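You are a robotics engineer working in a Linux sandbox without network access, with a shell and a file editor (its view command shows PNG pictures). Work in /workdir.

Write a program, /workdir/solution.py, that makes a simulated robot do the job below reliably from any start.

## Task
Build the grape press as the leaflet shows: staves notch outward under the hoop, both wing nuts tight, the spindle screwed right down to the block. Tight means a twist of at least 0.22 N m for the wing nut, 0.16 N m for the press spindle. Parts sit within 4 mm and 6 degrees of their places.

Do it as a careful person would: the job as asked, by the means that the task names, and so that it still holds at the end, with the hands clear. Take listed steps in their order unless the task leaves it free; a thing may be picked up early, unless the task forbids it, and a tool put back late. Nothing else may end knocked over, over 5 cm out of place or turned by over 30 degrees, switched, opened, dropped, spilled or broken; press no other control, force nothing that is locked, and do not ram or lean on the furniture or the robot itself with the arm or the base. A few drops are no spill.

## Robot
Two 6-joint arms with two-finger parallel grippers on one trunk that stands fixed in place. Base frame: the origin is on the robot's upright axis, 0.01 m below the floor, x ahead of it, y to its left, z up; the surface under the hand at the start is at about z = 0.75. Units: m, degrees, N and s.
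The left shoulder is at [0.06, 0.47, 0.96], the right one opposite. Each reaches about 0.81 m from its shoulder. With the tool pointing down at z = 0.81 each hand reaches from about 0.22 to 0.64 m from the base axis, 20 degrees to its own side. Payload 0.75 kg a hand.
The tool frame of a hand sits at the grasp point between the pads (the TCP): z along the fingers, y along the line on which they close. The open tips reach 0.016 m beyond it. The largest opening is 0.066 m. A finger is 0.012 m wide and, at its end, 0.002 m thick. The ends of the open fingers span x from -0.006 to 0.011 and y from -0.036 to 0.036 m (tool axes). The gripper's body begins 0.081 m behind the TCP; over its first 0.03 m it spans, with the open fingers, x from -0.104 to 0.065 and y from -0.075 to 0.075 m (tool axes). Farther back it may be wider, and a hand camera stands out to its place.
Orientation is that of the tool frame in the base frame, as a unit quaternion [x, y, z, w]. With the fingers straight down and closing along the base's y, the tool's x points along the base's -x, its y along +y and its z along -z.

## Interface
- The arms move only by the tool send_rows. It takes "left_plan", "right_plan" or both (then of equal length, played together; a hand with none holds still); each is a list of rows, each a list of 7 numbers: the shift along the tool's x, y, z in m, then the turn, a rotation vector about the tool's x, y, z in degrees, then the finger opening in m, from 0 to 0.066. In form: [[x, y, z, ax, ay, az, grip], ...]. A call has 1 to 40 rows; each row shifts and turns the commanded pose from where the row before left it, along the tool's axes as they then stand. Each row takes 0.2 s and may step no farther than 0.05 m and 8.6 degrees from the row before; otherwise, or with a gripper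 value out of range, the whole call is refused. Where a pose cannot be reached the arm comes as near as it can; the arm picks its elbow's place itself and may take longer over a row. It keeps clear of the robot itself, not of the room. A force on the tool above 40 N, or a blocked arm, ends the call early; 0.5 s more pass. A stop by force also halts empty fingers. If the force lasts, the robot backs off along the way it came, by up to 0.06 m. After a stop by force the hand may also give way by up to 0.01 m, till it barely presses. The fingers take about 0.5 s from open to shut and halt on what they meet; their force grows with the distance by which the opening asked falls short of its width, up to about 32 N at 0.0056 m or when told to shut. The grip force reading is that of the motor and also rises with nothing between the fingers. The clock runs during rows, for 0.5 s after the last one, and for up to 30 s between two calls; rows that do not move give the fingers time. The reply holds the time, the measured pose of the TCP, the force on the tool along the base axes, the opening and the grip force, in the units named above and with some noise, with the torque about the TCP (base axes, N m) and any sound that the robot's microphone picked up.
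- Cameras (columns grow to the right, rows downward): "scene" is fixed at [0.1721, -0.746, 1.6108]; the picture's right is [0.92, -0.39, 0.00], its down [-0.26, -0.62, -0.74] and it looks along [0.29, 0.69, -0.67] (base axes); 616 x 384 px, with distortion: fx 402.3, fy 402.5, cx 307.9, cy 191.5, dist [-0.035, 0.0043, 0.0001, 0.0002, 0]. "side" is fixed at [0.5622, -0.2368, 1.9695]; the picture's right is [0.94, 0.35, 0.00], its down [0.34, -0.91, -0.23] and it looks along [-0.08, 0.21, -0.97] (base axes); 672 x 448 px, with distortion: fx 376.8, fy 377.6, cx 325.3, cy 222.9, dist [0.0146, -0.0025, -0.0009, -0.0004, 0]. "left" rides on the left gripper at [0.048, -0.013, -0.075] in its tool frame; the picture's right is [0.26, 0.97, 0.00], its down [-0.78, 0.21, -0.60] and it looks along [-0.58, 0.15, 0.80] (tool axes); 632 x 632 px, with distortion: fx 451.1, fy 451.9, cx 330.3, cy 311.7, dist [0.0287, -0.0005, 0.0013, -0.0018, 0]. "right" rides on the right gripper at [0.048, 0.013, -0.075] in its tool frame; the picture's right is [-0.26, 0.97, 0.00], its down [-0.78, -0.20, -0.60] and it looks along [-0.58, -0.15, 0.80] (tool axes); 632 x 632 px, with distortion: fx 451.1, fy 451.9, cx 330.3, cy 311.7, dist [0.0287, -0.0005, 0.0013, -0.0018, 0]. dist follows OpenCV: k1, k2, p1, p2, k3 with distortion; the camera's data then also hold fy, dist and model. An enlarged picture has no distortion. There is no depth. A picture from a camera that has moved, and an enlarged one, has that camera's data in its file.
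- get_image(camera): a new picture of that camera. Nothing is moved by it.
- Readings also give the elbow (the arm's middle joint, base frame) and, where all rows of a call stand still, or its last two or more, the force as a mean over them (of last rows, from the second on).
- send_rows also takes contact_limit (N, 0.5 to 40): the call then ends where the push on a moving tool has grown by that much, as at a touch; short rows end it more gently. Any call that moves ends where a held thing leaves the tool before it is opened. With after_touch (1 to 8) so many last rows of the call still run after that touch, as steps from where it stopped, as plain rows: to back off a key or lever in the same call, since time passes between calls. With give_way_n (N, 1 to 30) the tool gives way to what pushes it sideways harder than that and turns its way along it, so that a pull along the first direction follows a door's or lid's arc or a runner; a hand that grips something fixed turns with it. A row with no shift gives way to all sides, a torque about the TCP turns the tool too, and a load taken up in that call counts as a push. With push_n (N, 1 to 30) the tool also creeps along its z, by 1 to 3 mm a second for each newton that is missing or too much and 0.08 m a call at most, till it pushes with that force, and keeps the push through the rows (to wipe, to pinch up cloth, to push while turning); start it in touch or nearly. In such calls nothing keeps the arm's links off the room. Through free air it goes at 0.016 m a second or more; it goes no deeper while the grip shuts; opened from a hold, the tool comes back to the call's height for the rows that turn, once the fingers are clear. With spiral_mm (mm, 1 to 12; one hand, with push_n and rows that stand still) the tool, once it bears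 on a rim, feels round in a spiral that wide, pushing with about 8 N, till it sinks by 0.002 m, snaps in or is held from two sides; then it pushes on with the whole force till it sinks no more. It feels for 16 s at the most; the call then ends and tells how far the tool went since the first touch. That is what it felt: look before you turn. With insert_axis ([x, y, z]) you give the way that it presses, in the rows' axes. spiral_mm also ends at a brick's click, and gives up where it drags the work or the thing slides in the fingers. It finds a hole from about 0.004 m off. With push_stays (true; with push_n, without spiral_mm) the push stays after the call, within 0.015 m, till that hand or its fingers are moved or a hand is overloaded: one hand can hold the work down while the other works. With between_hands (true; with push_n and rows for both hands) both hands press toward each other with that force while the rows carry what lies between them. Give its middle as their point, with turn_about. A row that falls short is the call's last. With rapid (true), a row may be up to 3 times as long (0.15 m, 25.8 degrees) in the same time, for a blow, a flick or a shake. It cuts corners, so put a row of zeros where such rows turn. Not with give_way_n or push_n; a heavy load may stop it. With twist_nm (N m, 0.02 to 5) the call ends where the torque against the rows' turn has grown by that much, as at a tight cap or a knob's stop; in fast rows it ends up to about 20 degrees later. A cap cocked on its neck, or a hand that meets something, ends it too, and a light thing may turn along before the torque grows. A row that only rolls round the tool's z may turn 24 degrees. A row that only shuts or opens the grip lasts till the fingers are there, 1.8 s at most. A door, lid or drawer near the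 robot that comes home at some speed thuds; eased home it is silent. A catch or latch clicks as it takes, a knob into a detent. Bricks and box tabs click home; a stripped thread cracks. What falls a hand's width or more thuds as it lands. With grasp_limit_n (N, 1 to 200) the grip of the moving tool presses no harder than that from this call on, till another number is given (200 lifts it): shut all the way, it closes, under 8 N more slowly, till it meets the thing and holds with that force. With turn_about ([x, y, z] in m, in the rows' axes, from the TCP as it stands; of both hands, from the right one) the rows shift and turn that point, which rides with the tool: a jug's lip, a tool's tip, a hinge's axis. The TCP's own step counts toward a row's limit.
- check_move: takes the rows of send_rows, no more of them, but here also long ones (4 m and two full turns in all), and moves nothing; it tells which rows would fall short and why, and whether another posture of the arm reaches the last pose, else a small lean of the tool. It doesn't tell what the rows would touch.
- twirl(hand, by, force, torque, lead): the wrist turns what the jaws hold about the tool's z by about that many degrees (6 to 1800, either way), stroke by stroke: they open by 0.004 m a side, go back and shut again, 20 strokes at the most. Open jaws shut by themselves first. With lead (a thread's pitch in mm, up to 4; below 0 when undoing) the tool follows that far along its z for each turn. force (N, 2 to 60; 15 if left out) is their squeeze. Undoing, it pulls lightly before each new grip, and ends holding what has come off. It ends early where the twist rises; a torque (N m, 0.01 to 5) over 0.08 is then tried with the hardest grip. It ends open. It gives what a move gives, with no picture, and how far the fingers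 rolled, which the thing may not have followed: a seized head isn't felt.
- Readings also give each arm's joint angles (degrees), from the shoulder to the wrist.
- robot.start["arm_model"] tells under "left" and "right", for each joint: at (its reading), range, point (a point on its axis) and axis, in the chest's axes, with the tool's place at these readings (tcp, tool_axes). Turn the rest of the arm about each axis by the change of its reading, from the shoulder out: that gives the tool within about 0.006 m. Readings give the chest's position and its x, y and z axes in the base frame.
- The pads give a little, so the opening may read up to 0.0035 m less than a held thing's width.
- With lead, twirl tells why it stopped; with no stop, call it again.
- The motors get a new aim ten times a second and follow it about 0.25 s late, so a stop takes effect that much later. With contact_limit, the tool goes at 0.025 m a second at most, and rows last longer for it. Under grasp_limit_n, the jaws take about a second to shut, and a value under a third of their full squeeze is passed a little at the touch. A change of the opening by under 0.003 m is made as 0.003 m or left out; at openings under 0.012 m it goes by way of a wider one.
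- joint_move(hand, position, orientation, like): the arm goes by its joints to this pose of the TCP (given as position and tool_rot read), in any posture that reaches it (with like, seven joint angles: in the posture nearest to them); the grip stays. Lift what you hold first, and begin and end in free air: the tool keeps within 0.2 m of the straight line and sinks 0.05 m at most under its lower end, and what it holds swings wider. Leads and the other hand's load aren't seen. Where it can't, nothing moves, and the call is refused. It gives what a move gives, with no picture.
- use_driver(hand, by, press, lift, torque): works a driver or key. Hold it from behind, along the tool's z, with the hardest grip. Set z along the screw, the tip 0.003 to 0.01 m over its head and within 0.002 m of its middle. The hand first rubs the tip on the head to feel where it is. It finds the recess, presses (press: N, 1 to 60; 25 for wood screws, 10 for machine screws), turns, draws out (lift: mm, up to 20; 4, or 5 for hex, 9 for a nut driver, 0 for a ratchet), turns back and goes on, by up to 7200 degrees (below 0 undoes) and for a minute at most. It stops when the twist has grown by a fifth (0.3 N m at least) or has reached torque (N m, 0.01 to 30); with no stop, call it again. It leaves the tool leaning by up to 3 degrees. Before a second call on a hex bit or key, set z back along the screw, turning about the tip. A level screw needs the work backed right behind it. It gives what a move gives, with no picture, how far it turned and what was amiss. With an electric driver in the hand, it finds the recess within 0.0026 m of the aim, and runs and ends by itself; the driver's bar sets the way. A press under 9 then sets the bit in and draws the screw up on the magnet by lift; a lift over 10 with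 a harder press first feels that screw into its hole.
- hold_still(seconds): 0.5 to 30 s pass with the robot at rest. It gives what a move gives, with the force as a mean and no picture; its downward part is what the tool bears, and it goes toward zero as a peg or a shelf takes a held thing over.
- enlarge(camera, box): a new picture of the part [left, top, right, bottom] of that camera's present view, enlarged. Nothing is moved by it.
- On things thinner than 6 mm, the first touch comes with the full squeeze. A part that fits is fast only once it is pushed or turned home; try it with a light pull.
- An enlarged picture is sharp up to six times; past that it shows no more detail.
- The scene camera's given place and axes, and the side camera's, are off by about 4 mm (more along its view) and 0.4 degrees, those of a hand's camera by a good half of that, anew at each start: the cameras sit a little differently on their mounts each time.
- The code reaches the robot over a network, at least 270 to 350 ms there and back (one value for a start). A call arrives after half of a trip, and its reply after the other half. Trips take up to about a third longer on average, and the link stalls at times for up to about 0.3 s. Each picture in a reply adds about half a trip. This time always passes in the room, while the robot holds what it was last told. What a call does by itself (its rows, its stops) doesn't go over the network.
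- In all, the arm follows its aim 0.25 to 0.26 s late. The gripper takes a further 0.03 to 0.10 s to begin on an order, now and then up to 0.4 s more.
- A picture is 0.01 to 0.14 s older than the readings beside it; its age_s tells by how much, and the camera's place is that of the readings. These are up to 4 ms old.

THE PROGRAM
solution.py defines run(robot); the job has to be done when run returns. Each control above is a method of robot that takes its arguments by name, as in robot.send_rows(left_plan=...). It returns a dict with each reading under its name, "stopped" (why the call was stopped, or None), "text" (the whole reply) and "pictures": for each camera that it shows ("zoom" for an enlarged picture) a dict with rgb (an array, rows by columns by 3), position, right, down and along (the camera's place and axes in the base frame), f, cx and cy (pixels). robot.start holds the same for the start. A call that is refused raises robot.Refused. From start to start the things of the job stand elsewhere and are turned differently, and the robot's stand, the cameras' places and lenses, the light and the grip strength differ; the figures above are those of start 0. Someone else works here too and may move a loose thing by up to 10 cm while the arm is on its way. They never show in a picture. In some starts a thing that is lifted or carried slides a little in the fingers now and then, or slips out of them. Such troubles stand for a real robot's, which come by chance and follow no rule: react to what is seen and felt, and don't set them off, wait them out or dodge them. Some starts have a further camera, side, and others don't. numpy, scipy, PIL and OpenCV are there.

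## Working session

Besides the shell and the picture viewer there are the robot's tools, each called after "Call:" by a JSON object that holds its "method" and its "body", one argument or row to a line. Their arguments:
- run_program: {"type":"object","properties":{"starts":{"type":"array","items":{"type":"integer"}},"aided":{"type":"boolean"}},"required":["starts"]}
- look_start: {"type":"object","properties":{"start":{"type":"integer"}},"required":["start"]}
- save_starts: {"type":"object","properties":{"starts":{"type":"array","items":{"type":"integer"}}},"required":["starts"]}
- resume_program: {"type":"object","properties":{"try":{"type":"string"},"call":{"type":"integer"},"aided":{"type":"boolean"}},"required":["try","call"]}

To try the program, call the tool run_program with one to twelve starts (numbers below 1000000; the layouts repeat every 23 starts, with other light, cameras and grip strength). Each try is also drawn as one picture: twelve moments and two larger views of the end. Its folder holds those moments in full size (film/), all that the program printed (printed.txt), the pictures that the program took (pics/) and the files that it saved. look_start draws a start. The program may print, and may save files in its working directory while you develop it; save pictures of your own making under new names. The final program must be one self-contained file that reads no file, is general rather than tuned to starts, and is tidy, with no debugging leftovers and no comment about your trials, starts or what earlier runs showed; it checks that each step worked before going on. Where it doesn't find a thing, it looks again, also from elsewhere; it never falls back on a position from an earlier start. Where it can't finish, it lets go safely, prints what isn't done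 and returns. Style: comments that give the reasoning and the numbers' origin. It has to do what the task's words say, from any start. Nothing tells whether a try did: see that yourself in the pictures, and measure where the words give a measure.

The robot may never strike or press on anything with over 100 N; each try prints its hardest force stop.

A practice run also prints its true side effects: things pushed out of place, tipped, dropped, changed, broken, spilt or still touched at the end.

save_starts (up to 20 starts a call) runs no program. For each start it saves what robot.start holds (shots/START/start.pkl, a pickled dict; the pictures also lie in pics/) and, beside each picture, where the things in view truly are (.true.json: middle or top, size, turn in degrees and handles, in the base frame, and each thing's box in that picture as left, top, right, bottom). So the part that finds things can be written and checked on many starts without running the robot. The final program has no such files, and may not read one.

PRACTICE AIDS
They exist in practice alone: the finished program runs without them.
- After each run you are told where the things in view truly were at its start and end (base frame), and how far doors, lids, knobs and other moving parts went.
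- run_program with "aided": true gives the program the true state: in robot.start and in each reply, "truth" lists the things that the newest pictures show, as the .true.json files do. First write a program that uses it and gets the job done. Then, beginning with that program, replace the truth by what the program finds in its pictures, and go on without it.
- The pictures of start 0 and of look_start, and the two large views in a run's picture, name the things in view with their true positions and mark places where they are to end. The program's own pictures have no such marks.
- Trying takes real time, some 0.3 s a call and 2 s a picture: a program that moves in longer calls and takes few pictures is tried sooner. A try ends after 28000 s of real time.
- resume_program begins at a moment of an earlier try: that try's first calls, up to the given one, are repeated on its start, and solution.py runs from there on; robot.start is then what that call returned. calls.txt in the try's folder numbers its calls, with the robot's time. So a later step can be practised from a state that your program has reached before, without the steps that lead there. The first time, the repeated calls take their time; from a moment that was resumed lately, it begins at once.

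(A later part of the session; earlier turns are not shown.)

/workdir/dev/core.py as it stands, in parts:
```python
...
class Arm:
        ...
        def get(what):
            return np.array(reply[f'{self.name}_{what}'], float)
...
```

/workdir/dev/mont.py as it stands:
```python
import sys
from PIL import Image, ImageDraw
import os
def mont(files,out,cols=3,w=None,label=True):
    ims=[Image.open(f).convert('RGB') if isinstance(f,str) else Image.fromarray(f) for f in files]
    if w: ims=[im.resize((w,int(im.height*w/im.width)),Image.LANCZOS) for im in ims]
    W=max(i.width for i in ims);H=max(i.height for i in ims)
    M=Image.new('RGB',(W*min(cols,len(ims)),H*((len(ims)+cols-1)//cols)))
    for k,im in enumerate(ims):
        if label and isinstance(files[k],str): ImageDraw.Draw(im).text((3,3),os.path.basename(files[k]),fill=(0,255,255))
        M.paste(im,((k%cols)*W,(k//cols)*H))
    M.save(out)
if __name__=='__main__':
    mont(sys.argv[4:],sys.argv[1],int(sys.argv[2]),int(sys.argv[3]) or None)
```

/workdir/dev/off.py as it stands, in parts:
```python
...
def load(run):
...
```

```bash
cd /workdir; cat src/p7_screw.py src/p8_run.py dev/plantest.py; cat dev/sum.sh dev/td.sh dev/b.sh
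```

```text
# ---------------------------------------------------------------------------------------------
# Turning threads
# ---------------------------------------------------------------------------------------------

# pitch: mm a turn. end: the height at which it gets tight. opening: lets the fingers pass round it.
# holds, the firmest first: (heading of the closing line on the thing, how far off that may be,
# height on its axis, how far the fingertips go past that point).
Thread = namedtuple('Thread', 'pitch end opening holds')
THREADS = {NUT: Thread(1.5, COLLAR_TOP + BEAM_THICK, 58, [(78, 34, 10, 3), (0, 15, 17, 8)]),
           SPINDLE: Thread(2, TRAY_TOP + PLATE_THICK + BLOCK_HIGH, WIDE_OPEN, [(0, 90, 78, 6)])}
WAYS, TILTS = np.meshgrid(np.arange(0, -360, -5), np.arange(-70, 71, 5))
# The tool as for aimed(), with its fingertips by bite past a height on the thread's axis.
Stance = namedtuple('Stance', 'way tilt height bite')


def stance_tools(thing, stances):
    way, tilt, height, bite = np.moveaxis(np.array(stances, float), -1, 0)
    return aimed(place_of(thing.pose) + np.multiply.outer(height, Z), way, tilt) @ shift(np.multiply.outer(bite, Z))


def evenly(path, step):
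    """The postures of a fine path between which no joint goes much farther than step."""
    gone = np.r_[0, np.cumsum(abs(np.diff(path, axis=0)).max(1))]
    return path[np.searchsorted(gone, np.linspace(0, gone[-1], int(gone[-1] / step) + 2)[1:] - 1e-9)]


class Turner(Handler):
    """Screws wing nuts and the spindle down."""

    def swings(self, arm, thing, tools, bearable=3):
        """For tools that stand 5 degrees apart along their rows, how far the hand can swing on from each."""
        joints = arm.solve(tools)
        free = (strain(joints) < bearable) & (arm.burden(joints, 0) < STALL - 0.8)
        if free.any():
            dots = apply(tools[free], hand_dots(THREADS[thing.kind].opening))
            free[free] = room(dots, self.scene.others(thing), HAND_SLACK).min(0) > 1
        return 5 * np.cumprod([np.roll(free, -k, -1) for k in range(37)], 0)[1:].sum(0)

    def best_stroke(self, thing, arm_now, stance_now, firm):
        """The arm, the stance to start from and the angle of the longest stroke on a thing as it stands."""
        best, holds = (0, None, None, 0), THREADS[thing.kind].holds
        for arm, hold in itertools.product(self.arms, holds):
            line, leeway, height, bite = hold
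            stances = np.stack(np.broadcast_arrays(WAYS, TILTS, height, bite), -1)
            angles = self.swings(arm, thing, stance_tools(thing, stances))
            askew = wrap(WAYS + 90 - heading(thing.pose[:3, 0]) - line, 180)
            worth = 100 + angles - 8 * abs(askew) / leeway - abs(TILTS - 30) / 10
            if firm and hold is holds[0]:  # a finger meets a wing 23 degrees past the middle of the hold
                worth += 200 * (angles > askew + 45)
            worth *= (angles > 0) * (abs(askew) <= leeway) * (1 if arm is arm_now else 0.8)
            if stance_now:
                worth *= np.where(abs(TILTS - stance_now.tilt) < 20, 1, 0.9)
            k = np.unravel_index(worth.argmax(), worth.shape)
            if worth[k] > best[0]:
                best = worth[k], arm, Stance(*stances[k]), angles[k]
        if not best[0]:
            raise Trouble(f'no hand can swing round the {thing.kind.name}')
        return best[1:]

    def check_thread(self, arm, thing):
        """See how high a thing is on its thread and how it is turned; gives by how much it lags what was thought."""
        for look in lambda: [arm.look()], lambda: self.close_views(arm, thing):
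            fit = locate(look(), [thing.body], thing.pose, [0, 0, 3, 0, 0, thing.kind.period / 2],
                         [0.4, 0.4, 2, 0.2, 0.2, 90], self.scene.bodies(thing))
            if fit.support > SEEN:
                thing.pose = level(fit.move @ thing.pose, (fit.move @ thing.pose)[2, 3])
                return wrap(heading(fit.move[:3, 0]) - 15, thing.kind.period) + 15
        raise Lost(thing)

    def swing(self, arm, thing, angle, piece=180, press=0):
        """Turn what the hand holds clockwise and down along its thread, piece by piece.

        Ends early, with True, once the fingers are prised 3 mm apart.
        """
        angles, start, least = np.arange(angle + 1.0), arm.tool, arm.gap
        moves = shift(np.outer(-angles / 360 * THREADS[thing.kind].pitch, Z)) @ yaw(-angles, place_of(thing.pose))
        path = arm.solve(moves @ start)
        for first in range(0, angle, piece):
            if not arm.follow(evenly(path[first:first + piece + 1], 5), press=press) or abs(arm.gap - least) > 3:
                break
            least = min(least, arm.gap)
        gone = -heading((arm.tool @ inv(start))[:3, 0])
        thing.pose = moves[abs(wrap(angles - gone)).argmin()] @ thing.pose
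        return arm.gap > least + 3

    def take_stance(self, thing, arm, stance, old):
        """Bring the open fingers round a thing for a stroke, by swinging back from an old stance if that can be done."""
        opening, path = THREADS[thing.kind].opening, None
        if old and abs(old.tilt - stance.tilt) < 20:
            now = old._replace(way=stance.way - 120 + wrap(heading(arm.tool[:3, 1]) - 90 - stance.way + 120))
            path = arm.solve(stance_tools(thing, np.linspace(now, stance, 90)))
        if path is None or not in_reach(path, 6).all():
            self.go(arm, above(stance_tools(thing, stance), 25), opening)
        else:
            arm.travel(evenly(path, 7), opening)
        arm.settle(stance_tools(thing, stance), within=(2, 2, 3))

    def screw_down(self, thing):
        """Turn a thing down its thread till it is tight. The torque reading is too rough to tell, but the grip does.

        A wing prises fingers that squeeze with 23 N or more apart by 0.3 mm a degree, which takes 0.4 N m.
        Where there is no wing, the fingers slip round at about 0.3 N m. Both are more than the task asks.
        """
        thread, arm, stance, slips = THREADS[thing.kind], None, None, 0
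        for _ in range(120):
            old_arm, old = arm, stance
            arm, stance, angle = self.best_stroke(thing, arm, stance, slips > 0)
            self.take_stance(thing, arm, stance, old if arm is old_arm else None)
            lag = self.check_thread(arm, thing)
            left = thing.pose[2, 3] - self.scene.table - thread.end
            if left < 1.5 and lag > 18:
                slips += 1
            elif thing.kind is SPINDLE:
                slips = 0
            if slips == (4 if thing.kind is NUT else 2):
                break
            if thing.kind is NUT and abs(lag) > 10:  # the wings stand otherwise than the stance was chosen for
                continue
            arm.settle(stance_tools(thing, stance), within=(2, 2, 3))
            arm.grip(0)
            if thing.kind is NUT and left < 2 and arm.gap < 35:
                if self.swing(arm, thing, angle, piece=8):
                    break
            else:  # short strokes keep slipping fingers on the thing; a light push helps the thread to catch
                short = slips or (thing.kind is SPINDLE and left < 0)
                self.swing(arm, thing, min(angle, 30) if short else angle, press=2 * (left > 9.5))
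            arm.grip(thread.opening)
        else:
            raise Trouble(f'the {thing.kind.name} does not get tight')
        self.release(arm, thing, WIDE_OPEN)
        self.check_thread(arm, thing)
        if thing.pose[2, 3] - self.scene.table > thread.end + 2:
            raise Trouble(f'the {thing.kind.name} sticks before it is down')

    def start_nut(self, arm, seat):
        """Set the held nut on its stud and give it a first stroke. False if it won't catch."""
        nut, mouth = arm.held, above(seat, NUT_LEAD_IN)
        self.go(arm, above(mouth, 22) @ inv(arm.in_hand))
        for _ in range(4):
            self.bring(arm, above(mouth, 8), (2, 3, 2))
            self.check_hold(arm)
            self.bring(arm, above(mouth, 2), (0.6, 1.2, 1))
            self.lower(arm, above(mouth, -1), 4)
            arm.follow([arm.joints], press=2)
            nut.pose = level(mouth, (arm.tool @ arm.in_hand)[2, 3])
            self.swing(arm, nut, self.swings(arm, nut, yaw(WAYS[0], place_of(mouth)) @ arm.tool, 6)[0], press=2)
            self.check_hold(arm)
            if (misfit(NUT, nut.pose, seat)[:3] < [2, 1.3, 5]).all():
                return True
            self.go(arm, above(mouth, 12) @ inv(arm.in_hand))
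        return False


# ---------------------------------------------------------------------------------------------
# The job
# ---------------------------------------------------------------------------------------------

def sits(thing, seat):
    """The task allows 4 mm and 6 degrees. The staves leave the plate less; threads may be part way down."""
    aside, up, leaning, turned = misfit(thing.kind, thing.pose, seat)
    return (aside < (1.7 if thing.kind is PLATE else 3.3) and -(16 if thing.kind in THREADS else 3.3) < up < 3.3
            and max(leaning, turned) < 5.2)


class Builder(Turner):
    """Goes through the leaflet's steps."""

    def install(self, kind, seats, depth, seat_costs=0):
        """Get a thing of a kind into one of the seats, which are so deep, whatever gets moved or slips."""
        for _ in range(12):
            try:
                for thing, seat in itertools.product(self.scene.unseated(kind), seats):
                    if sits(thing, seat):
                        if kind in THREADS:
                            thing.pose = level(seat, thing.pose[2, 3])
                            self.screw_down(thing)
                        thing.seat = seat
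                        return
                carry = self.fetch(kind, seats, seat_costs)
                arm = carry.arm
                if self.start_nut(arm, carry.target) if kind is NUT else self.put(arm, carry.target, depth):
                    self.leave(arm)
                else:
                    self.set_down(arm, self.aside(arm.held).target)
            except Lost as lost:
                self.find_again(lost.thing, seats if lost.thing.kind is kind else [])
        raise Trouble(f'the {kind.name} does not go into its place')

    def upright(self, place, step):
        """Upright poses at a place in the press, so many degrees apart."""
        return self.scene.base.pose @ shift(place) @ yaw(np.arange(0, 360, step))

    def over(self, kind, height):
        """The place in the press at some height over the middle of the part of a kind, as that really sits."""
        pose = next(thing.pose for thing in self.scene.things if thing.kind is kind)
        return [*place_of(inv(self.scene.base.pose) @ pose)[:2], height]

    def look_around(self):
        self.find_base()
        for arm in self.arms:
            self.calibrate(arm)
        self.take_stock()

    def lay_plate(self):
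        self.install(PLATE, self.upright(TRAY_TOP * Z, 15), 0)

    def stand_staves(self):
        pockets = self.upright(POCKET_FLOOR * Z, 45) @ shift(STAVE_RADIUS * X)
        rest = self.scene.pocket_costs(pockets)
        while True:
            seats = [thing.seat for thing in self.scene.things if thing.kind is STAVE and thing.seat is not None]
            filled = sum(1 << k for k, pocket in enumerate(pockets) if any(np.allclose(pocket, seat) for seat in seats))
            if filled == 255:
                return
            costs = np.array([np.inf if filled >> k & 1 else rest[filled | 1 << k] for k in range(8)])
            self.install(STAVE, pockets, TRAY_TOP - POCKET_FLOOR, costs - costs.min())

    def slip_on_hoop(self):
        self.install(HOOP, self.upright((POCKET_FLOOR + STAVE_STEP) * Z, 180), STAVE_HIGH - STAVE_STEP)

    def stand_block(self):
        # Its hollow foot goes over the plate's peg.
        self.install(BLOCK, self.upright(self.over(PLATE, TRAY_TOP + PLATE_THICK), 15), PLATE_HIGH - PLATE_THICK)

    def lay_beam(self):
        self.install(BEAM, self.upright(COLLAR_TOP * Z, 180), STUD_TOP - COLLAR_TOP)

    def screw_on_nuts(self):
        for side in (-1, 1):
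            self.install(NUT, self.upright([0, side * POST_Y, STUD_TOP - NUT_LEAD_IN], 10), NUT_LEAD_IN)

    def screw_in_spindle(self):
        start = self.over(BEAM, COLLAR_TOP + BOSS_TOP - SPINDLE_LEAD_IN)
        self.install(SPINDLE, self.upright(start, 10), SPINDLE_LEAD_IN)

    def clear_hands(self):
        for arm in self.arms:
            if arm.held:
                self.set_down(arm, self.aside(arm.held).target)
            self.park(arm)


def run(robot):
    builder = Builder(robot)
    steps = [('finding the parts', builder.look_around), ('the plate', builder.lay_plate),
             ('the staves', builder.stand_staves), ('the hoop', builder.slip_on_hoop),
             ('the block', builder.stand_block), ('the beam', builder.lay_beam),
             ('the wing nuts', builder.screw_on_nuts), ('the spindle', builder.screw_in_spindle)]
    for number, (_, step) in enumerate(steps):
        try:
            step()
        except (Trouble, robot.Refused) as trouble:
            print(f'Stopped: {trouble}. Not done: {", ".join(name for name, _ in steps[number:])}.')
            break
    else:
        print('The press is built.')
    try:
        builder.clear_hands()
    except (Trouble, robot.Refused) as trouble:
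        print(f'The hands are not clear: {trouble}.')
"dry run of the planner: plantest.py what seed layouts...   (what: letters of psHbBnS; F = each stave falls once)"
from off import *
def middle_of(k,p): d=apply(p,k.mesh.corners);return (d.min(0)+d.max(0))/2
class Dry(Builder):
    def __init__(s,n,seed):
        s.rng=rng=np.random.default_rng([n,seed]);L=pickle.load(open('layouts.pkl','rb'))[n];st=pickle.load(open('/workdir/shots/0/start.pkl','rb'))
        s.arms=[Arm(Fake(st),h) for h in('left','right')];P=L['press'];s.scene=sc=Scene(s.arms,Thing(BASE,P));s.out=[];s.fall=0
        for a in s.arms:
            a.joints=PARKED+0.
            if seed: a.faults[:12]=rng.normal(size=12)*[4,4,4,.1,.1,.2,.4,.5,.5,2,2,2]
        sc.things+=[Thing(RACK,P@shift([0,310,0])),Thing(HOLDER,P@shift([55,-345,0]))]
        for t in L['things']:
            k=KINDS[t['name']];c=np.r_[np.array(t['centre'][:2])*1000,sc.table]
            if k is not SPINDLE: sc.things.append(Thing(k,shift(c)@yaw(t['yaw']+(90 if k in(HOOP,BEAM) else 0))))
            elif t['centre'][2]*1000-sc.table>30: sc.things.append(Thing(k,P@shift([55,-345,0])))
            else:
                ps=[shift(c-middle_of(k,p)*[1,1,0])@p for p in yaw(rng.uniform(0,360,60))@k.rests[0]]
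                sc.things.append(Thing(k,max(ps,key=lambda p:min(0,room(apply(p,k.dots)[None],sc.things).min()))))
        ls=[Thing(LEAFLET,P@shift([x,y,0])) for x in(190,205,225) for y in(-50,0,-100,-75,-25)]
        sc.things.append(max(ls,key=lambda l:min(8,min(room(apply(t.pose,t.kind.dots)[None],[l]).min() for t in sc.things))))
    def inspect(s,arm,thing,near):
        if next(s.scene.viewpoints(arm,thing.body,near),None) is None: s.out.append('NOVIEW')
    def take(s,thing,c):
        a=c.arm;a.joints=q=a.solve(thing.pose@c.grasp);a.held,a.in_hand,a.gap=thing,inv(c.grasp),c.width;r=a.solve(c.target@c.grasp)
        w=s.scene.way_in(a);b=a.burden(w[-1] if w else q,thing.kind.kg)
        s.out.append(f"{thing.kind.name.split()[-1][:2]}{a.name[0].upper()}{c.width:.0f}{'>' if c.goal is None else '='+str(c.goal) if thing.kind is STAVE else ''}"+(f'[e{q[2]:.0f}]' if q[2]<50 else '')+(f'[E{r[2]:.0f}]' if r[2]<50 else '')+(f'[b{b:.1f}]' if b>3.7 else ''))
        if s.fall and thing.kind.name in s.fall and not hasattr(thing,'fell'):
            thing.fell=1;a.held=None;k=thing.kind
            for _ in range(200):
                i=s.rng.integers(1,len(k.rests));p=shift(np.r_[thing.middle[:2]+s.rng.normal(size=2)*30,s.scene.table])@yaw(s.rng.uniform(0,360))@k.rests[i]
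                for h in (0,18):
                    g=room(apply(above(p,h),k.dots)[None],s.scene.others(thing)).min()
                    if -.5<g<(1 if h else 99): thing.pose=above(p,h);s.out.append(f'FELL{i}');raise Lost(thing)
    def find_again(s,*a): pass
    def put(s,arm,seat,depth): arm.held.pose=seat;arm.joints=arm.solve(seat@inv(arm.in_hand));return True
    def start_nut(s,arm,seat):
        s.put(arm,seat,0);s.out.append(f'sw{s.swings(arm,arm.held,yaw(WAYS[0],place_of(seat))@arm.tool,6)[0]}');return True
    def release(s,arm,*a): arm.held=None
    leave=release
    def screw_down(s,th):
        arm=st=None;A=[]
        for i in range(5):
            arm,st,a=s.best_stroke(th,arm,st,False);th.pose=th.pose@yaw(-a);A.append(a)
        s.out.append(f'turn{np.mean(A):.0f}')
if __name__=='__main__':
  for n in [int(a) for a in sys.argv[3:]] or range(23):
    j=Dry(n,int(sys.argv[2]));t=time.time();sc=j.scene;P=sc.base.pose;w=sys.argv[1];j.fall='oak stave pressing block'*('F' in w)
    done={PLATE:[P@shift(TRAY_TOP*Z)],STAVE:j.upright(36*Z,45)@shift(STAVE_RADIUS*X),HOOP:[P@shift(117*Z)],BLOCK:[P@shift(65.4*Z)],BEAM:[P@shift(COLLAR_TOP*Z)],NUT:P@shift([[0,105,181.3],[0,-105,181.3]]),SPINDLE:[]}
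    for c,f,k in zip('psHbBnS',(j.lay_plate,j.stand_staves,j.slip_on_hoop,j.stand_block,j.lay_beam,j.screw_on_nuts,j.screw_in_spindle),done):
        try:
            if c in w: f();continue
        except Trouble as e:
            j.out.append(f'**{str(e)[:8]}**')
            for a in j.arms: a.held=None
        for th,p in zip([x for x in sc.things if x.kind is k],done[k]): th.pose=th.seat=p
    print(n,place_of(P)[:2].round(),f'{time.time()-t:.0f}s',' '.join(j.out),flush=True)
#!/bin/bash
/workdir/dev/tr.sh $1 ${2:-0} ${3:-99999} 200 | grep -E "TAKE|put |LOST|FOUND|SLIDE|END|START|!" | sed -E '/FOUND/!s/\(\[.*//; s/oak stave/st/; s/send_rows stopped in//; s/; the comm.*//; s/ \(the readings.*//; s/TAKE //; s/(\.[0-9]{2})[0-9]+/\1/g' | cut -c1-130 | awk '/put True/{printf " >%s", $4; next} /passed its limit/{printf " F";next} {printf "\n%s", $0}'; echo
#!/bin/bash
/workdir/dev/tr.sh $1 $2 $3 ${4:-130} | awk '/check_hold/{if(h && k!=$1)print h; h=$0;k=$1;next} {if(h)print h;h="";print} END{if(h)print h}'
#!/bin/bash
# dev build; args are python lines appended
cd /workdir; python3 dev/build.py tools x1 && for l in "$@"; do echo "$l" >> solution.py; done
```

```bash
cd /workdir; cat src/p2_vision.py; cat dev/off.py dev/x1.py dev/tools.py
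```

```text
# ---------------------------------------------------------------------------------------------
# Seeing. A "body" is a pair (mesh, pose).
# ---------------------------------------------------------------------------------------------

SQUARE = 130  # over a square of table this wide, a thing shows much the same outline
SLACKS = (2, 3, 4, 6, 9, 14, 20)  # pixels by which an outline may miss an edge in a coarse search


def hidden(points, bodies):
    """Which points lie behind a body; both are given in the camera's frame."""
    out = np.zeros(len(points), bool)
    rays = points / norm(points, axis=1, keepdims=True)
    for mesh, pose in bodies:
        middle = apply(pose, mesh.middle)
        near = np.flatnonzero(~out & (middle @ middle - (rays @ middle) ** 2 < mesh.radius ** 2))
        if len(near):
            quads, normals = mesh.quads @ pose[:3, :3].T + place_of(pose), mesh.normals @ pose[:3, :3].T
            plane = (normals * quads[:, 0]).sum(1)
            quads, normals, plane = (np.float32(a[plane < 0]) for a in (quads, normals, plane))
            some = np.float32(points[near])
            behind = some @ normals.T < plane - 0.2
            for side in np.cross(quads, np.roll(quads, -1, 1)).transpose(1, 2, 0):
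                behind &= some @ side <= 0
            out[near] = behind.any(1)
    return out


class View:
    """A picture without distortion, and the pose of its camera."""

    def __init__(self, picture):
        self.rgb, self.f = np.ascontiguousarray(picture['rgb'], np.uint8), picture['f']
        self.centre = np.array([picture['cx'], picture['cy']])
        self.size = np.array(self.rgb.shape[1::-1])
        self.free = np.full(self.rgb.shape[:2], 255, np.uint8)  # 0 where the robot is in the way
        if picture.get('dist') is not None:
            lens, ideal = (np.array([[self.f, 0, self.centre[0]], [0, fy, self.centre[1]], [0, 0, 1]])
                           for fy in (picture.get('fy', self.f), self.f))
            self.rgb, self.free = (cv2.undistort(image, lens, np.array(picture['dist'], float), None, ideal)
                                   for image in (self.rgb, self.free))
        self.free = cv2.erode(self.free // 255, np.ones((11, 11)), borderValue=0)
        self.pose = shift(1000 * np.array(picture['position']))
        axes = np.c_[picture['right'], picture['down'], picture['along']]
        self.pose[:3, :3] = Rotation.from_matrix(axes).as_matrix()
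        # The logarithm makes edges independent of the light; the 60 keeps dark grain out.
        self.image = np.log(cv2.GaussianBlur(np.float32(self.rgb), (0, 0), 0.8) + 60)
        self.blockers = [(STAND.mesh, np.eye(4))]  # bodies of the robot
        self.open, self.edges, self.colours, self.maps = self.free, None, None, {}  # for searching

    def pixels(self, seen):
        """Pixels of points in the camera's frame."""
        return seen[..., :2] / np.maximum(seen[..., 2:], 1) * self.f + self.centre

    def project(self, points):
        return self.pixels(apply(inv(self.pose), points))

    def shows(self, pixels):
        column, row = np.clip(pixels, 0, self.size - 1).astype(int).T
        return self.free[row, column] > 0

    def blot(self, points, margin):
        """Ignore what lies behind a convex piece of the robot."""
        hull = cv2.convexHull(np.int32(np.clip(self.project(points), -20000, 20000)))
        cv2.fillConvexPoly(self.free, hull, 0)
        cv2.polylines(self.free, [hull], True, 0, 2 * margin)

    def outline(self, bodies, others=(), spacing=6, whole=False):
        """Points on the bodies' visible edges, so many pixels apart, and the edges' normals in the picture.

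        whole: also those behind the robot or beyond the picture's border.
        """
        to_camera = inv(self.pose)
        seen = [(mesh, to_camera @ pose) for mesh, pose in [*bodies, *others, *([] if whole else self.blockers)]]
        ends = []
        for mesh, pose in seen[:len(bodies)]:
            eye = place_of(inv(pose)) - mesh.edges[:, :1]
            first, second = ((eye * mesh.edges[:, 2:]).sum(2) > 0).T
            ends.append(mesh.edges[(first != second) | (mesh.sharp & first), :2] @ pose[:3, :3].T + place_of(pose))
        ends = np.concatenate(ends)
        ends = ends[ends[..., 2].max(1) > 25]
        for near, far in (ends[:, 0], ends[:, 1]), (ends[:, 1], ends[:, 0]):  # cut 20 mm before the lens
            cut = near[:, 2] < 20
            near[cut] += (far - near)[cut] * (20 - near[cut, 2:]) / (far - near)[cut, 2:]
        along = self.pixels(ends[:, 1]) - self.pixels(ends[:, 0])
        length = norm(along, axis=1) + 1e-9
        marks = np.arange(spacing / 2, length.sum() - 1e-6, spacing)
        edge = np.searchsorted(np.cumsum(length), marks)
        back = (np.cumsum(length)[edge] - marks) / length[edge]
        share = np.c_[back, 1 - back] / ends[edge, :, 2]  # even steps in the picture, not in space
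        points = (ends[edge] * share[..., None]).sum(1) / share.sum(1, keepdims=True)
        normals = (along / length[:, None])[edge, ::-1] * [1, -1]
        keep = np.flatnonzero(self.shows(self.pixels(points)) | whole)
        keep = keep[~hidden(points[keep], seen)]
        return apply(self.pose, points[keep]), normals[keep]

    def slopes(self, points, normals, frame):
        """Pixels that outline points go along their normals for each mm or degree of a twist in a frame."""
        seen = apply(inv(self.pose), points)
        slope = np.c_[normals, -(normals * seen[:, :2]).sum(1) / seen[:, 2]] * self.f / seen[:, 2:]
        slope = slope @ self.pose[:3, :3].T @ frame[:3, :3]
        return np.c_[slope, np.radians(np.cross(apply(inv(frame), points), slope))]

    def match(self, points, normals, reach):
        """How far along its normal each outline point has an edge, and how clear that is (0 to 1)."""
        steps = np.arange(-reach - 2, reach + 3)
        line = self.project(points)[:, None] + normals[:, None] * steps[:, None]
        beside = normals[:, None, ::-1] * [2, -2]
        profile = sum(cv2.remap(self.image, np.float32(line + k * beside), None, cv2.INTER_LINEAR,
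                                borderMode=cv2.BORDER_REPLICATE) for k in (-1, 0, 1)) / 3
        change = norm(profile[:, 2:] - profile[:, :-2], axis=2)
        before, here, after, steps = change[:, :-2], change[:, 1:-1], change[:, 2:], steps[2:-2]
        peak = (here > before) & (here >= after) & self.shows(line[:, 2:-2]).T
        best = (peak * here / (here + 0.08) * np.exp(-0.5 * (steps / (0.6 * reach)) ** 2)).argmax(1)
        before, here, after, peak = (a[np.arange(len(best)), best] for a in (before, here, after, peak))
        between = np.clip(0.5 * (before - after) / np.minimum(before - 2 * here + after, -1e-9), -0.5, 0.5)
        return steps[best] + between, peak * here ** 2 / (here ** 2 + 0.06 ** 2)

    def rule_out(self, bodies, table):
        """Keep what these bodies and the robot cover out of searches, and get the colour of some table points."""
        self.open, self.maps = self.free.copy(), {}
        for mesh, pose in [*bodies, *self.blockers]:
            for quad in apply(inv(self.pose) @ pose, mesh.quads):
                if quad[:, 2].min() > 20:
                    cv2.fillConvexPoly(self.open, np.int32(self.pixels(quad)), 0)
        self.open = cv2.erode(self.open, np.ones((9, 9)))
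        colours = np.log(cv2.GaussianBlur(np.float32(self.rgb), (0, 0), 1.5) + 10).reshape(-1, 3)
        bare = self.spots(table, np.eye(4)[None])[0]
        bare = bare[self.open.take(bare) > 0]
        self.colours = colours - np.median(colours[bare] if len(bare) else colours, 0)

    def tinted(self, tint, points, moves):
        """For each move of some points, the share that is in the open, and the share that has a tint."""
        if tint not in self.maps:
            self.maps[tint] = np.uint8(100 * np.clip(2 * self.colours @ tint - 0.5, 0, 1)) * self.open.ravel()
        spots = self.spots(points, moves)
        return self.open.take(spots).mean(1), self.maps[tint].take(spots).mean(1) / 100

    def edge_maps(self, slack):
        """For eight directions: how clear an edge lies within so many pixels (0 to 100; 25 if unseen)."""
        if self.edges is None:
            dx, dy = (cv2.Sobel(self.image, cv2.CV_32F, *order, scale=0.25) for order in ((1, 0), (0, 1)))
            xx, xy, yy = (cv2.GaussianBlur(a @ np.ones(3, np.float32), (0, 0), 1)
                          for a in (dx * dx, dx * dy, dy * dy))
            even, odd = np.array([xx - yy, 2 * xy]) / (xx + yy + 0.05 ** 2)
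            self.edges = [np.uint8(100 * np.maximum(even * np.cos(a) + odd * np.sin(a), 0) ** 2)
                          for a in np.arange(8, dtype=np.float32) * np.pi / 4]
        if slack not in self.maps:
            disc = cv2.getStructuringElement(cv2.MORPH_ELLIPSE, (2 * slack + 1,) * 2)
            self.maps[slack] = np.where(self.open, [cv2.dilate(m * self.open, disc) for m in self.edges], 25)
        return self.maps[slack]

    def spots(self, points, moves):
        """For each move (row) and point (column), the number of its pixel."""
        seen = np.float32((inv(self.pose) @ moves)[:, :3]).transpose(1, 0, 2) @ np.float32(
            np.c_[points, np.ones(len(points))].T)
        scale = np.float32(self.f) / np.maximum(seen[2], 1)
        column, row = (np.int32(np.clip(seen[k] * scale + np.float32(self.centre[k] + 0.5), 0, int(self.size[k]) - 1))
                       for k in (0, 1))
        return row * int(self.size[0]) + column

    def score(self, points, normals, moves, slack):
        """For each move of an outline, the sum of the edge maps under it."""
        layer = np.int32(np.round(heading(normals) / 22.5) % 8 * self.size.prod())
        return self.edge_maps(slack).take(self.spots(points, moves) + layer).sum(1)


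# move: takes the bodies to where they are seen. sureness: the inverse covariance of that move,
# as a twist in the frame. support: the share of the outline on edges. count: its points in view.
Fit = namedtuple('Fit', 'move sureness support count')


def merit(fit):
    """Chance alone gives a support of about 0.15."""
    return (fit.support - 0.15) * np.sqrt(fit.count)


def refine(views, bodies, frame, doubt, others=(), move=np.eye(4), reaches=(6, 4, 3, 2, 2)):
    """Lay the bodies' outline on the nearest edges. doubt: how far they may be off, as a twist in the frame."""
    prior = np.diag(1 / np.square(doubt, dtype=float))
    for reach in reaches:
        found = []
        for view in views:
            points, normals = view.outline([(mesh, move @ pose) for mesh, pose in bodies], others, 5)
            if len(points):
                found.append((view.slopes(points, normals, frame), *view.match(points, normals, reach)))
        if not found:
            return Fit(move, np.zeros((6, 6)), 0, 0)
        slopes, offsets, clear = map(np.concatenate, zip(*found))
        so_far, step = untwist(inv(frame) @ move @ frame), np.zeros(6)
        for _ in range(6):
            miss = offsets - slopes @ step
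            weighted = slopes.T * clear / (1 + (4 * miss / reach) ** 2)
            step = np.linalg.solve(weighted @ slopes + prior, weighted @ offsets - prior @ so_far)
        move = frame @ twist(step) @ inv(frame) @ move
    return Fit(move, weighted @ slopes, np.mean(clear * (abs(miss) < 1)), len(miss))


def locate(views, bodies, frame, span, doubt, others=(), tries=3):
    """Search a grid of twists, span to either side, for the bodies, and refine the best few."""
    sparse = [view.outline(bodies, others, 5) for view in views]
    every = sum(len(points) for points, _ in sparse) // 200 + 1
    sparse = [(view, points[::every], normals[::every])
              for view, (points, normals) in zip(views, sparse) if len(points)]
    if not sparse:
        return Fit(np.eye(4), np.zeros((6, 6)), 0, 0)
    pace = np.sqrt(np.mean(np.concatenate([view.slopes(*outline, frame) for view, *outline in sparse]) ** 2, 0))
    for slack in SLACKS:
        halves = np.int32(np.multiply(span, pace) / (1.5 * slack) + 0.5)
        if np.prod(2 * halves + 1.0) < 20000:
            break
    cells = np.indices(2 * halves + 1).reshape(6, -1).T - halves
    moves = frame @ twist(cells / (halves + 0.5) * span) @ inv(frame)
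    score = sum(view.score(*outline, moves, slack) for view, *outline in sparse)
    fits = []
    while len(fits) < tries and (score.any() or not fits):
        best = score.argmax()
        score[abs(cells - cells[best]).max(1) <= 1] = 0
        fits.append(refine(views, bodies, frame, doubt, others, moves[best], (2 * slack + 2, slack + 3, 4, 3)))
    best = max(fits, key=merit)
    return refine(views, bodies, frame, doubt, others, best.move, (3, 2, 2))


def hunches(views, kind, rests, centres):
    """Poses in which a thing may rest on the squares of table round some centres, the likeliest first."""
    found = []
    for centre, rest in itertools.product(centres, rests):
        size = norm(apply(rest, kind.mesh.corners)[:, :2], axis=1).max()
        n = int(SQUARE / (3.5 + size / 25))
        moves = shift(np.c_[(np.indices((n, n)).reshape(2, -1).T + 0.5 - n / 2) * SQUARE / n, np.zeros(n * n)])
        probes = centre + place_of(moves[::7]) + apply(rest, kind.mesh.middle)
        scales = {view: view.f / norm(centre - place_of(view.pose)) for view in views}  # pixels to the mm
        seeing = [view for view in views if scales[view] > 0.5 and view.shows(view.project(probes)).any()]
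        period = kind.period if lean(rest) < 10 else 360
        for angle in np.linspace(0, period, int(np.radians(period) * size * n / SQUARE / 1.6) + 1, endpoint=False):
            pose = shift(centre) @ yaw(angle) @ rest
            sights, tinted = sum((view.tinted(kind.tint, apply(pose, kind.few_dots), moves) for view in seeing),
                                 np.zeros((2, n * n)))
            likeness = tinted / (sights + 0.5)
            likely = np.flatnonzero(likeness > 0.25)
            if len(likely):
                score = np.zeros(n * n)
                for view in seeing:
                    outline = view.outline([(kind.mesh, pose)], (), scales[view] * kind.mesh.radius / 8, whole=True)
                    slack = min(SLACKS, key=lambda slack: abs(slack - 0.7 * scales[view] * SQUARE / n))
                    # Wood grain alone gives a mean of up to about 25.
                    score[likely] += np.maximum(view.score(*outline, moves[likely], slack) / len(outline[0]) - 25, 0)
                score *= likeness ** 2 / np.sqrt(sights + 1)
                peaks = (score == cv2.dilate(score.reshape(n, n), np.ones((7, 7))).ravel()) & (score > 0.5)
                found += [(score[k], moves[k] @ pose) for k in np.flatnonzero(peaks)]
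    taken = np.zeros((0, 4))
    for _, pose in sorted(found, key=lambda pair: -pair[0]):
        new = np.r_[apply(pose, kind.mesh.middle), heading(pose[:3, 0] + pose[:3, 2])]
        if not ((norm((taken - new)[:, :3], axis=1) < 15) & (abs(wrap(taken[:, 3] - new[3], 180)) < 35)).any():
            taken = np.vstack([taken, new])
            yield pose


def clearest(views, kind, pose, others):
    """The few views that show most of a thing."""
    worth = {}
    for view in views:
        to_camera = inv(view.pose)
        dots = apply(to_camera @ pose, kind.few_dots)
        shown = dots[view.shows(view.pixels(dots))]
        clear = ~hidden(shown, [(mesh, to_camera @ place) for mesh, place in [*others, *view.blockers]])
        worth[view] = (clear.sum() / len(dots)) ** 2 * view.f / norm(dots[0])
    return [view for view in sorted(views, key=worth.get)[-6:] if worth[view] > 0.2]


def recognise(views, kind, pose, span, others, loose=1):
    """Fit a thing that rests near a pose, trying each way round that looks alike. Gives its pose and the fit.

    loose: how much less sure than on the bare table its height and lean are.
    """
    frame = shift(apply(pose, kind.mesh.middle))
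    doubt = [span / 2, span / 2, 0.7 * loose, 0.3 * loose, 0.3 * loose, span]
    spin = min(np.degrees(span / kind.mesh.radius) + 4, 25)
    fits = [(twin, locate(views, [(kind.mesh, twin)], frame, [span, span, 0, 0, 0, spin], doubt, others))
            for twin in pose @ kind.twins if lean(twin) < 135]
    twin, fit = max(fits, key=lambda pair: merit(pair[1]) * (1.05 if pair is fits[0] else 1))
    return fit.move @ twin, fit
"offline helpers"
import sys,pickle,glob,os,time,json
sys.path.insert(0,'/workdir/dev')
from core import *
import core
from mont import mont
np.set_printoptions(suppress=True,linewidth=200,precision=2)
def draw(v,bodies,others=(),k=1,col=(0,255,0),im=None):
    if im is None:
        im=v.rgb.copy();im[v.free==0,2]|=96;im=cv2.resize(im,None,fx=k,fy=k,interpolation=cv2.INTER_CUBIC)
    if len(bodies):
        p,n=v.outline(bodies,others,4/k)
        for u in (v.project(p)+.5)*k-.5: im[int(round(u[1])),int(round(u[0]))]=col
    return im
def load(run):
    "list of (call, kwargs, state, picture)"
    run='/workdir/runs/'+run
    L=pickle.load(open(run+'/log.pkl','rb'));fs=sorted((f for f in glob.glob(run+'/pics/*.png') if not os.path.basename(f).startswith('000')),key=lambda f:int(os.path.basename(f).split('_')[0]))
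    P=[];last={}
    for n,k,q,i in L:
        last.update(q)
        for c,p in q.get('pictures',{}).items():
            if n=='start': continue
            p.update(file=fs[len(P)],cam=k['camera'],zoom=c=='zoom',state=dict(last),call=i);P.append(p)
    return L,P
def pic(p): return {**p,'rgb':cv2.imread(p['file'])[...,::-1].copy()}
class Fake:
    def __init__(s,start): s.start=start
    def get_image(s,camera): return {'pictures':{camera:pic(s.p)}}
def handview(arm,p):
    arm.robot=Fake(None);arm.robot.p=p;arm.read(p['state']);return arm.look()
class Run:
    "views of a run with the calibration of one of its checkpoints"
    def __init__(s,run,ck=None):
        s.L,s.P=load(run);cks=sorted(glob.glob(f'/workdir/runs/{run}/ck_*.pkl'),key=lambda f:int(f.split('_')[-1][:-4]))
        s.ck=pickle.load(open(cks[-1] if ck is None else f'/workdir/runs/{ck}.pkl' if isinstance(ck,str) else f'/workdir/runs/{run}/ck_{ck}.pkl','rb'))
        st=pickle.load(open('/workdir/shots/0/start.pkl','rb'));s.arms={h:Arm(Fake(st),h) for h in('left','right')}
        for a,x in zip(s.arms.values(),s.ck['arms']): a.faults=x['faults'];a.mount=x['mount'];a.sightings=x['sightings']
        s.base=s.ck['things'][0]['pose'];s.truth=s.L[0][2].get('truth')
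    def view(s,call):
        p=[p for p in s.P if p['call']==call][0]
        if p['cam'] in s.arms and not p['zoom']: return handview(s.arms[p['cam']],p)
        v=View(pic(p));v.pose=s.ck['job']['fixes'][p['cam']]@v.pose;return v
def show(ims,cols=3,w=640,out='/tmp/m.png'):
    ims=[cv2.resize(i,(w,int(i.shape[0]*w/i.shape[1])),interpolation=cv2.INTER_AREA) if i.shape[1]!=w else i for i in ims];rows=[]
    for k in range(0,len(ims),cols):
        r=ims[k:k+cols];h=max(i.shape[0] for i in r);row=np.zeros((h,w*cols,3),np.uint8)
        for j,i in enumerate(r): row[:i.shape[0],j*w:j*w+w]=i
        rows.append(row)
    cv2.imwrite(out,np.vstack(rows)[...,::-1])
def fitparams(make,p,views,reaches=(8,5,3,2,2),sd=None):
    "make(p,k) -> (bodies,others) for view k; Gauss-Newton on edges, by finite differences of nearest edge"
    p=np.array(p,float);p0=p.copy();sd=np.full(len(p),20.) if sd is None else np.array(sd,float)
    def ends(b): return np.concatenate([m.edges[:,:2]@q[:3,:3].T+q[:3,3] for m,q in b])
    for reach in reaches:
        Js=[];os_=[];cs=[]
        for k,v in enumerate(views):
            b,o=make(p,k);pts,n=v.outline(b,o,5)
            if not len(pts): continue
            off,c=v.match(pts,n,reach);E=ends(b);d=E[:,1]-E[:,0]
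            t=np.clip(((pts[:,None]-E[:,0])*d).sum(2)/((d*d).sum(1)+1e-9),0,1);e=norm(E[:,0]+t[...,None]*d-pts[:,None],axis=2).argmin(1);t=t[np.arange(len(e)),e][:,None]
            J=[]
            for i in range(len(p)):
                E2=ends(make(p+np.eye(len(p))[i]*.05,k)[0]);J.append(((v.project(E2[e,0]*(1-t)+E2[e,1]*t)-v.project(E[e,0]*(1-t)+E[e,1]*t))*n).sum(1)/.05)
            Js.append(np.array(J).T);os_.append(off);cs.append(c)
        J,off,c=map(np.concatenate,(Js,os_,cs));s=np.zeros(len(p))
        for _ in range(6):
            m=off-J@s;W=J.T*c/(1+(4*m/reach)**2);s=np.linalg.solve(W@J+np.diag(1/sd**2),W@off-(p-p0)/sd**2)
        p=p+s
    print('sup',np.mean(c*(abs(m)<1)).round(2),'p',p,'sd',np.sqrt(np.diag(inv(W@J+np.diag(1/sd**2)))));return p
KINDS={k.name:k for k in vars(core).values() if isinstance(k,Kind)}
def survey_of(run):
    V=[]
    for d in pickle.load(open(f'/workdir/runs/{run}/views.pkl','rb')):
        v=View.__new__(View);v.__dict__.update(d);v.open=v.free;v.edges=None;v.maps={};v.image=np.log(cv2.GaussianBlur(np.float32(v.rgb),(0,0),.8)+60);V.append(v)
    r=Run(run);T=[Thing(k,shift([t['centre'][0]*1000,t['centre'][1]*1000,r.base[2,3]])@yaw(t['yaw']+(90 if k in(HOOP,BEAM) else 0))@k.rests[0]) for t in r.truth for k in [KINDS.get(t['name'])] if k and k.pinches]
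    for a in r.arms.values(): a.joints=PARKED+[0,1.,.2,0,0,0]
    for v in V[:-12]: v.blockers=r.arms['left'].bodies()+r.arms['right'].bodies()
    return V,r,T
def things_of(r): return [Thing(KINDS[t['kind']],t['pose'],t['seat']) for t in r.ck['things']]
def file_of(r,call): return [p['file'] for p in r.P if p['call']==call][0]
def job_of(r):
    j=Builder.__new__(Builder);j.arms=list(r.arms.values());T=things_of(r);j.scene=Scene(j.arms,T[0]);j.scene.things=T;j.__dict__.update(r.ck['job']);return j
QUIET|={'recognise','find_leaflet','<genexpr>','<listcomp>','calibrate','find_base'}
def tr(name,p):
    c=[t for t in STATE['truth'] if t['name']==name]
    if c:
        t=min(c,key=lambda t:norm(np.array(t['centre'])*1000-p));return t['centre'],t['yaw'],t['tilt'],t['foot_top_z']
    return ''
def wrapm(cls,name,before=None,after=None):
    f=getattr(cls,name)
    def g(s,*a,**k):
        n=STATE['n']
        if before: before(s,*a,**k)
        r=f(s,*a,**k)
        if after: after(r,STATE['n']-n,s,*a,**k)
        return r
    setattr(cls,name,g)
def rel(job,pose):
    p=inv(job.scene.base.pose)@pose;return np.r_[place_of(p),lean(p),heading(p[:3,0])]
wrapm(Arm,'settle',after=lambda r,n,s,tool,point=TIP,*a,**k:say('   settle',r,n,-s.error(tool,point),'q',s.joints))
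wrapm(Arm,'grip',after=lambda r,n,s,o,**k:say('   grip',round(o,1),'gap',round(s.gap,1)))
wrapm(Handler,'lower',after=lambda r,n,s,arm,pose,b:say('   lower',untwist(inv(pose)@arm.tool@arm.in_hand)))
_misfit=misfit
def misfit(*a):
    r=_misfit(*a);sys._getframe(1).f_code.co_name!='sits' and say('   misfit',r);return r
wrapm(Handler,'take',before=lambda s,th,c:say('TAKE',th.kind.name,c.arm.name,c.width,apply(c.grasp,TIP),'tilt',round(180-float(lean(th.pose@c.grasp))),'cost',round(c.cost,1),'goal',c.goal,'at',rel(s,th.pose),tr(th.kind.name,th.middle)))
wrapm(Handler,'put',before=lambda s,arm,seat,d:say('PUT',arm.held.kind.name,rel(s,seat),'gap',round(arm.gap,1)),after=lambda r,n,s,*a:say('put',r,n))
wrapm(Handler,'leave',before=lambda s,arm:STATE.update(th=arm.held),after=lambda r,n,s,*a,**k:say('LEFT',rel(s,STATE['th'].pose)))
wrapm(Handler,'inspect',after=lambda r,n,s,arm,th,near:say('inspected',th.kind.name,rel(s,th.pose)))
wrapm(Scene,'way_in',after=lambda r,n,s,arm:len(r) and say('SLIDE',len(r),arm.burden(arm.joints,arm.held.kind.kg),arm.burden(r[-1],arm.held.kind.kg)))
def _stock(r,n,s,lost=None,*a,**k):
    say('STOCK',n,f'cpu {time.process_time():.0f}')
    for t in s.scene.things[1:] if not lost else s.scene.things[-1:]: say('  FOUND' if lost else '     ',t.kind.name,rel(s,t.pose),tr(t.kind.name,t.middle) if lost else '')
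def _far(s,fallen=False):
    if fallen and HASTY: raise Trouble('dev: not found nearby')
wrapm(Lookout,'take_stock',before=_far,after=_stock)
wrapm(Lookout,'find_again',before=lambda s,lost,seats:(say('LOST',lost.kind.name,rel(s,lost.pose),[l.split()[-1] for l in traceback.format_exc().split('\n') if ', in ' in l and ', in g' not in l][1:]),print('lost',lost.kind.name,STATE['n'])),after=_stock)
wrapm(Turner,'check_thread',after=lambda r,n,s,arm,th:say('  thread',rel(s,th.pose),'lag',round(r)))
wrapm(Turner,'swing',after=lambda r,n,s,arm,th,angle,**k:say('  swing',arm.name,angle,*[a for a in k if k[a]],r,'gap',round(arm.gap,1),'tq',arm.torque))
wrapm(Turner,'best_stroke',after=lambda r,n,*a:say('  stroke',r[0].name,np.array(r[1]),r[2]))
wrapm(Turner,'start_nut',after=lambda r,n,*a:say('START NUT',r,n))
_install=Builder.install
def install(s,kind,goals,*a,**k):
    if kind is not STAVE and any(t.kind is kind and t.seat is not None and norm(place_of(t.seat)-place_of(goals[0]))<20 for t in s.scene.things): return
    r=_install(s,kind,goals,*a,**k);save(s,kind.name)
    if STOP==kind.name: raise Trouble('dev stop')
    return r
Builder.install=install
_look=Builder.look_around
def look_around(s):
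    if RESUME: restore(s,f'/workdir/runs/{RESUME}.pkl');STATE['n']+=1
    else: _look(s);save(s,'found')
Builder.look_around=look_around
_run=run
@guarded
def run(robot):
    global RESUME
    if robot.start['clock']>1:
        import glob
        for f in sorted(glob.glob('/workdir/runs/*/ck_*.pkl')):
            c=os.path.dirname(f)+'/calls.txt'
            if os.path.exists(c) and f"\n{f.split('_')[-1][:-4]} {robot.start['clock']:.1f} s" in open(c).read(): RESUME=f[14:-4]
        print('resume',RESUME,robot.start['clock']);assert RESUME
        robot.start=dict(robot.start,pictures=pickle.load(open(f'/workdir/runs/{RESUME.split("/")[0]}/first.pkl','rb')),**{k:v for k,v in robot.hold_still(seconds=.5).items() if k!='pictures'})
    pickle.dump(dict(robot.start['pictures']),open('first.pkl','wb'))
    _run(robot)
RESUME=STOP=None;HASTY=True
# ---- development layer: logging and overlays ----
import pickle, time, os, sys, traceback
np.set_printoptions(suppress=True,linewidth=200,precision=1)
LOG=[];T0=time.time();STATE={'n':0,'clock':0,'truth':[],'k':0}
class Rec:
    def __init__(s,robot):
        s.r=robot;s.start=robot.start;s.Refused=robot.Refused;LOG.append(('start',{},dict(robot.start),0));STATE['truth']=robot.start.get('truth',[])
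    def __getattr__(s,n):
        if n.startswith('_'): raise AttributeError(n)
        def f(**k):
            r=getattr(s.r,n)(**k);STATE['n']+=1;STATE['clock']=r.get('clock',STATE['clock']);STATE['last']=r
            if r.get('truth'): STATE['truth']=r['truth']
            q=dict(r);q['pictures']={c:{a:b for a,b in p.items() if a!='rgb'} for c,p in r['pictures'].items()}
            LOG.append((n,k,q,STATE['n']))
            extra=[l for l in r['text'].split('\n') if not l.startswith(('clock','left_','right_','left joints','right joints','chest','taken','stops so far'))]
            if extra and n not in('get_image','enlarge'): say('  !',n,' | '.join(extra)[:400])
            return r
        return f
def say(*a):
    with open('trace.txt','a') as f: print(f"[{STATE['n']} {STATE['clock']:.0f}s]",*a,file=f)
def draw(v,bodies,others=(),col=(0,255,0),im=None):
    if im is None: im=v.rgb.copy()
    if len(bodies):
        p,n=v.outline(bodies,others,4)
        for u in v.project(p): im[int(round(u[1])),int(round(u[0]))]=col
    return im
def snap(tag,views,bodies=(),others=()):
    STATE['k']+=1
    for i,v in enumerate(views): cv2.imwrite(f"d{STATE['n']:04d}_{STATE['k']:03d}_{tag}{i}.jpg",draw(v,bodies,others)[...,::-1],[cv2.IMWRITE_JPEG_QUALITY,92,cv2.IMWRITE_JPEG_SAMPLING_FACTOR,cv2.IMWRITE_JPEG_SAMPLING_FACTOR_444])
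_locate=locate
def locate(views,bodies,frame,span,doubt,others=(),**k):
    f=_locate(views,bodies,frame,span,doubt,others,**k);tag=sys._getframe(1).f_code.co_name
    if tag not in QUIET:
        say('   ',tag,f'sup {f.support:.2f} n {f.count}',untwist(inv(frame)@f.move@frame),'sd',np.sqrt(np.diag(inv(f.sureness+np.diag(1/np.square(doubt,dtype=float))))))
        snap(tag,views,[(m,f.move@p) for m,p in bodies],others)
    return f
QUIET=set()
KINDS={k.name:k for k in(BASE,PLATE,STAVE,HOOP,BLOCK,BEAM,NUT,SPINDLE)}
def truth_things(job):
    for t in LOG[0][2]['truth']:
        k=KINDS.get(t['name'])
        if k:
            th=Thing(k,shift([t['centre'][0]*1000,t['centre'][1]*1000,job.scene.table])@yaw(t['yaw']+(90 if k in(HOOP,BEAM) else 0))@k.rests[0]);th.rest=k.rests[0];job.scene.things.append(th)
def save(job,tag):
    T=job.scene.things
    d=dict(things=[{**t.__dict__,'kind':t.kind.name} for t in T],arms=[{**{k:v for k,v in a.__dict__.items() if k!='robot'},'held':T.index(a.held) if a.held else None} for a in job.arms],
           job={k:v for k,v in job.__dict__.items() if k not in('robot','arms','scene','views')})
    pickle.dump(d,open(f"ck_{STATE['n']}.pkl",'wb'));pickle.dump(LOG,open('log.pkl','wb'));say('CKPT',tag,f'real {time.time()-T0:.0f} cpu {time.process_time():.0f}')
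def restore(job,path):
    d=pickle.load(open(path,'rb'));T=[];K={k.name:k for k in globals().values() if isinstance(k,Kind)}
    for t in d['things']:
        th=Thing(K[t['kind']],t['pose']);th.__dict__.update({**t,'kind':K[t['kind']]});T.append(th)
    job.scene=Scene(job.arms,T[0]);job.scene.things=T;job.__dict__.update(d['job'])
    for a,x in zip(job.arms,d['arms']):
        now=a.joints;a.__dict__.update({**x,'held':None if x['held'] is None else T[x['held']]});say('resume diff',now-a.joints);a.joints=now
    STATE['n']=int(path.split('_')[-1][:-4])
def guarded(f):
    def run(robot):
        try: f(Rec(robot))
        except Exception: say(traceback.format_exc());print(traceback.format_exc()[-600:])
        finally: pickle.dump(LOG,open('log.pkl','wb'));say('END',f'real {time.time()-T0:.0f} cpu {time.process_time():.0f}')
    return run
```

```bash
cd /workdir; ps aux | grep -c sleep; pkill -f mon.txt; cat dev/py; cd dev; python3 - <<'E'
import pickle,numpy as np
L=pickle.load(open('layouts.pkl','rb'))
known={'pressing plate','oak stave','iron hoop','pressing block','press beam','wing nut','press spindle'}
for n in range(23):
    l=L[n]
    ex=[t for t in l['things'] if t['name'] not in known]
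    print(n,l['press'][:3,3].round(),len(l['things']),ex)
E
cd /workdir; python3 - <<'E'
import json,glob,collections
c=collections.defaultdict(set)
for f in glob.glob('shots/*/pics/*.true.json'):
    d=json.load(open(f))
    ts=d if isinstance(d,list) else d.get('things',d)
    for t in ts: c[t['name']].add(int(f.split('/')[1]))
for k,v in c.items(): print(k,len(v),sorted(v) if len(v)<30 else '')
E
```

```text
2
#!/bin/bash
cd /workdir/dev; PYTHONPATH=/workdir/dev:$PYTHONPATH OMP_NUM_THREADS=1 python3 "$@"
0 [509.  56. 750.] 15 []
1 [528. -29. 749.] 15 []
2 [ 548. -132.  734.] 15 []
3 [485. -96. 734.] 15 []
4 [487.  -7. 732.] 16 [{'name': 'leaflet', 'centre': [0.734, -0.016, 0.865], 'size': [0.42, 0.193, 0.265], 'yaw': -90.0, 'tilt': 0, 'foot_top_z': [0.732, 0.997], 'box': [-8, 346, 297, 650]}]
5 [489.  99. 750.] 15 []
6 [531.   3. 744.] 15 []
7 [535.   8. 733.] 15 []
8 [515. -91. 740.] 15 []
9 [507.  -9. 732.] 15 []
10 [505.  34. 735.] 15 []
11 [565. -28. 730.] 15 []
12 [ 527. -104.  730.] 15 []
13 [495. -27. 748.] 15 []
14 [515. -50. 745.] 16 [{'name': 'copper coil', 'centre': [0.521, 0.998, 0.806], 'size': [0.056, 0.056, 0.122], 'yaw': -94.0, 'tilt': 0, 'foot_top_z': [0.745, 0.867], 'box': [550, 363, 616, 436]}]
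15 [562. -32. 745.] 15 []
16 [487. -66. 739.] 15 []
17 [535.  35. 745.] 15 []
18 [ 551. -140.  736.] 16 [{'name': 'copper coil', 'centre': [0.392, 0.899, 0.797], 'size': [0.056, 0.056, 0.122], 'yaw': -84.0, 'tilt': 0, 'foot_top_z': [0.736, 0.858], 'box': [540, 163, 641, 247]}]
19 [556. -60. 743.] 15 []
20 [622. -21. 741.] 15 []
21 [516. -29. 748.] 15 []
22 [511.  -4. 743.] 15 []
oak stave 60 
iron hoop 60 
pressing plate 60 
pressing block 60 
press beam 60 
wing nut 60 
press spindle 60 
leaflet 3 [4, 27, 39]
copper coil 8 [14, 18, 26, 34, 38, 333, 77777, 500000]
```

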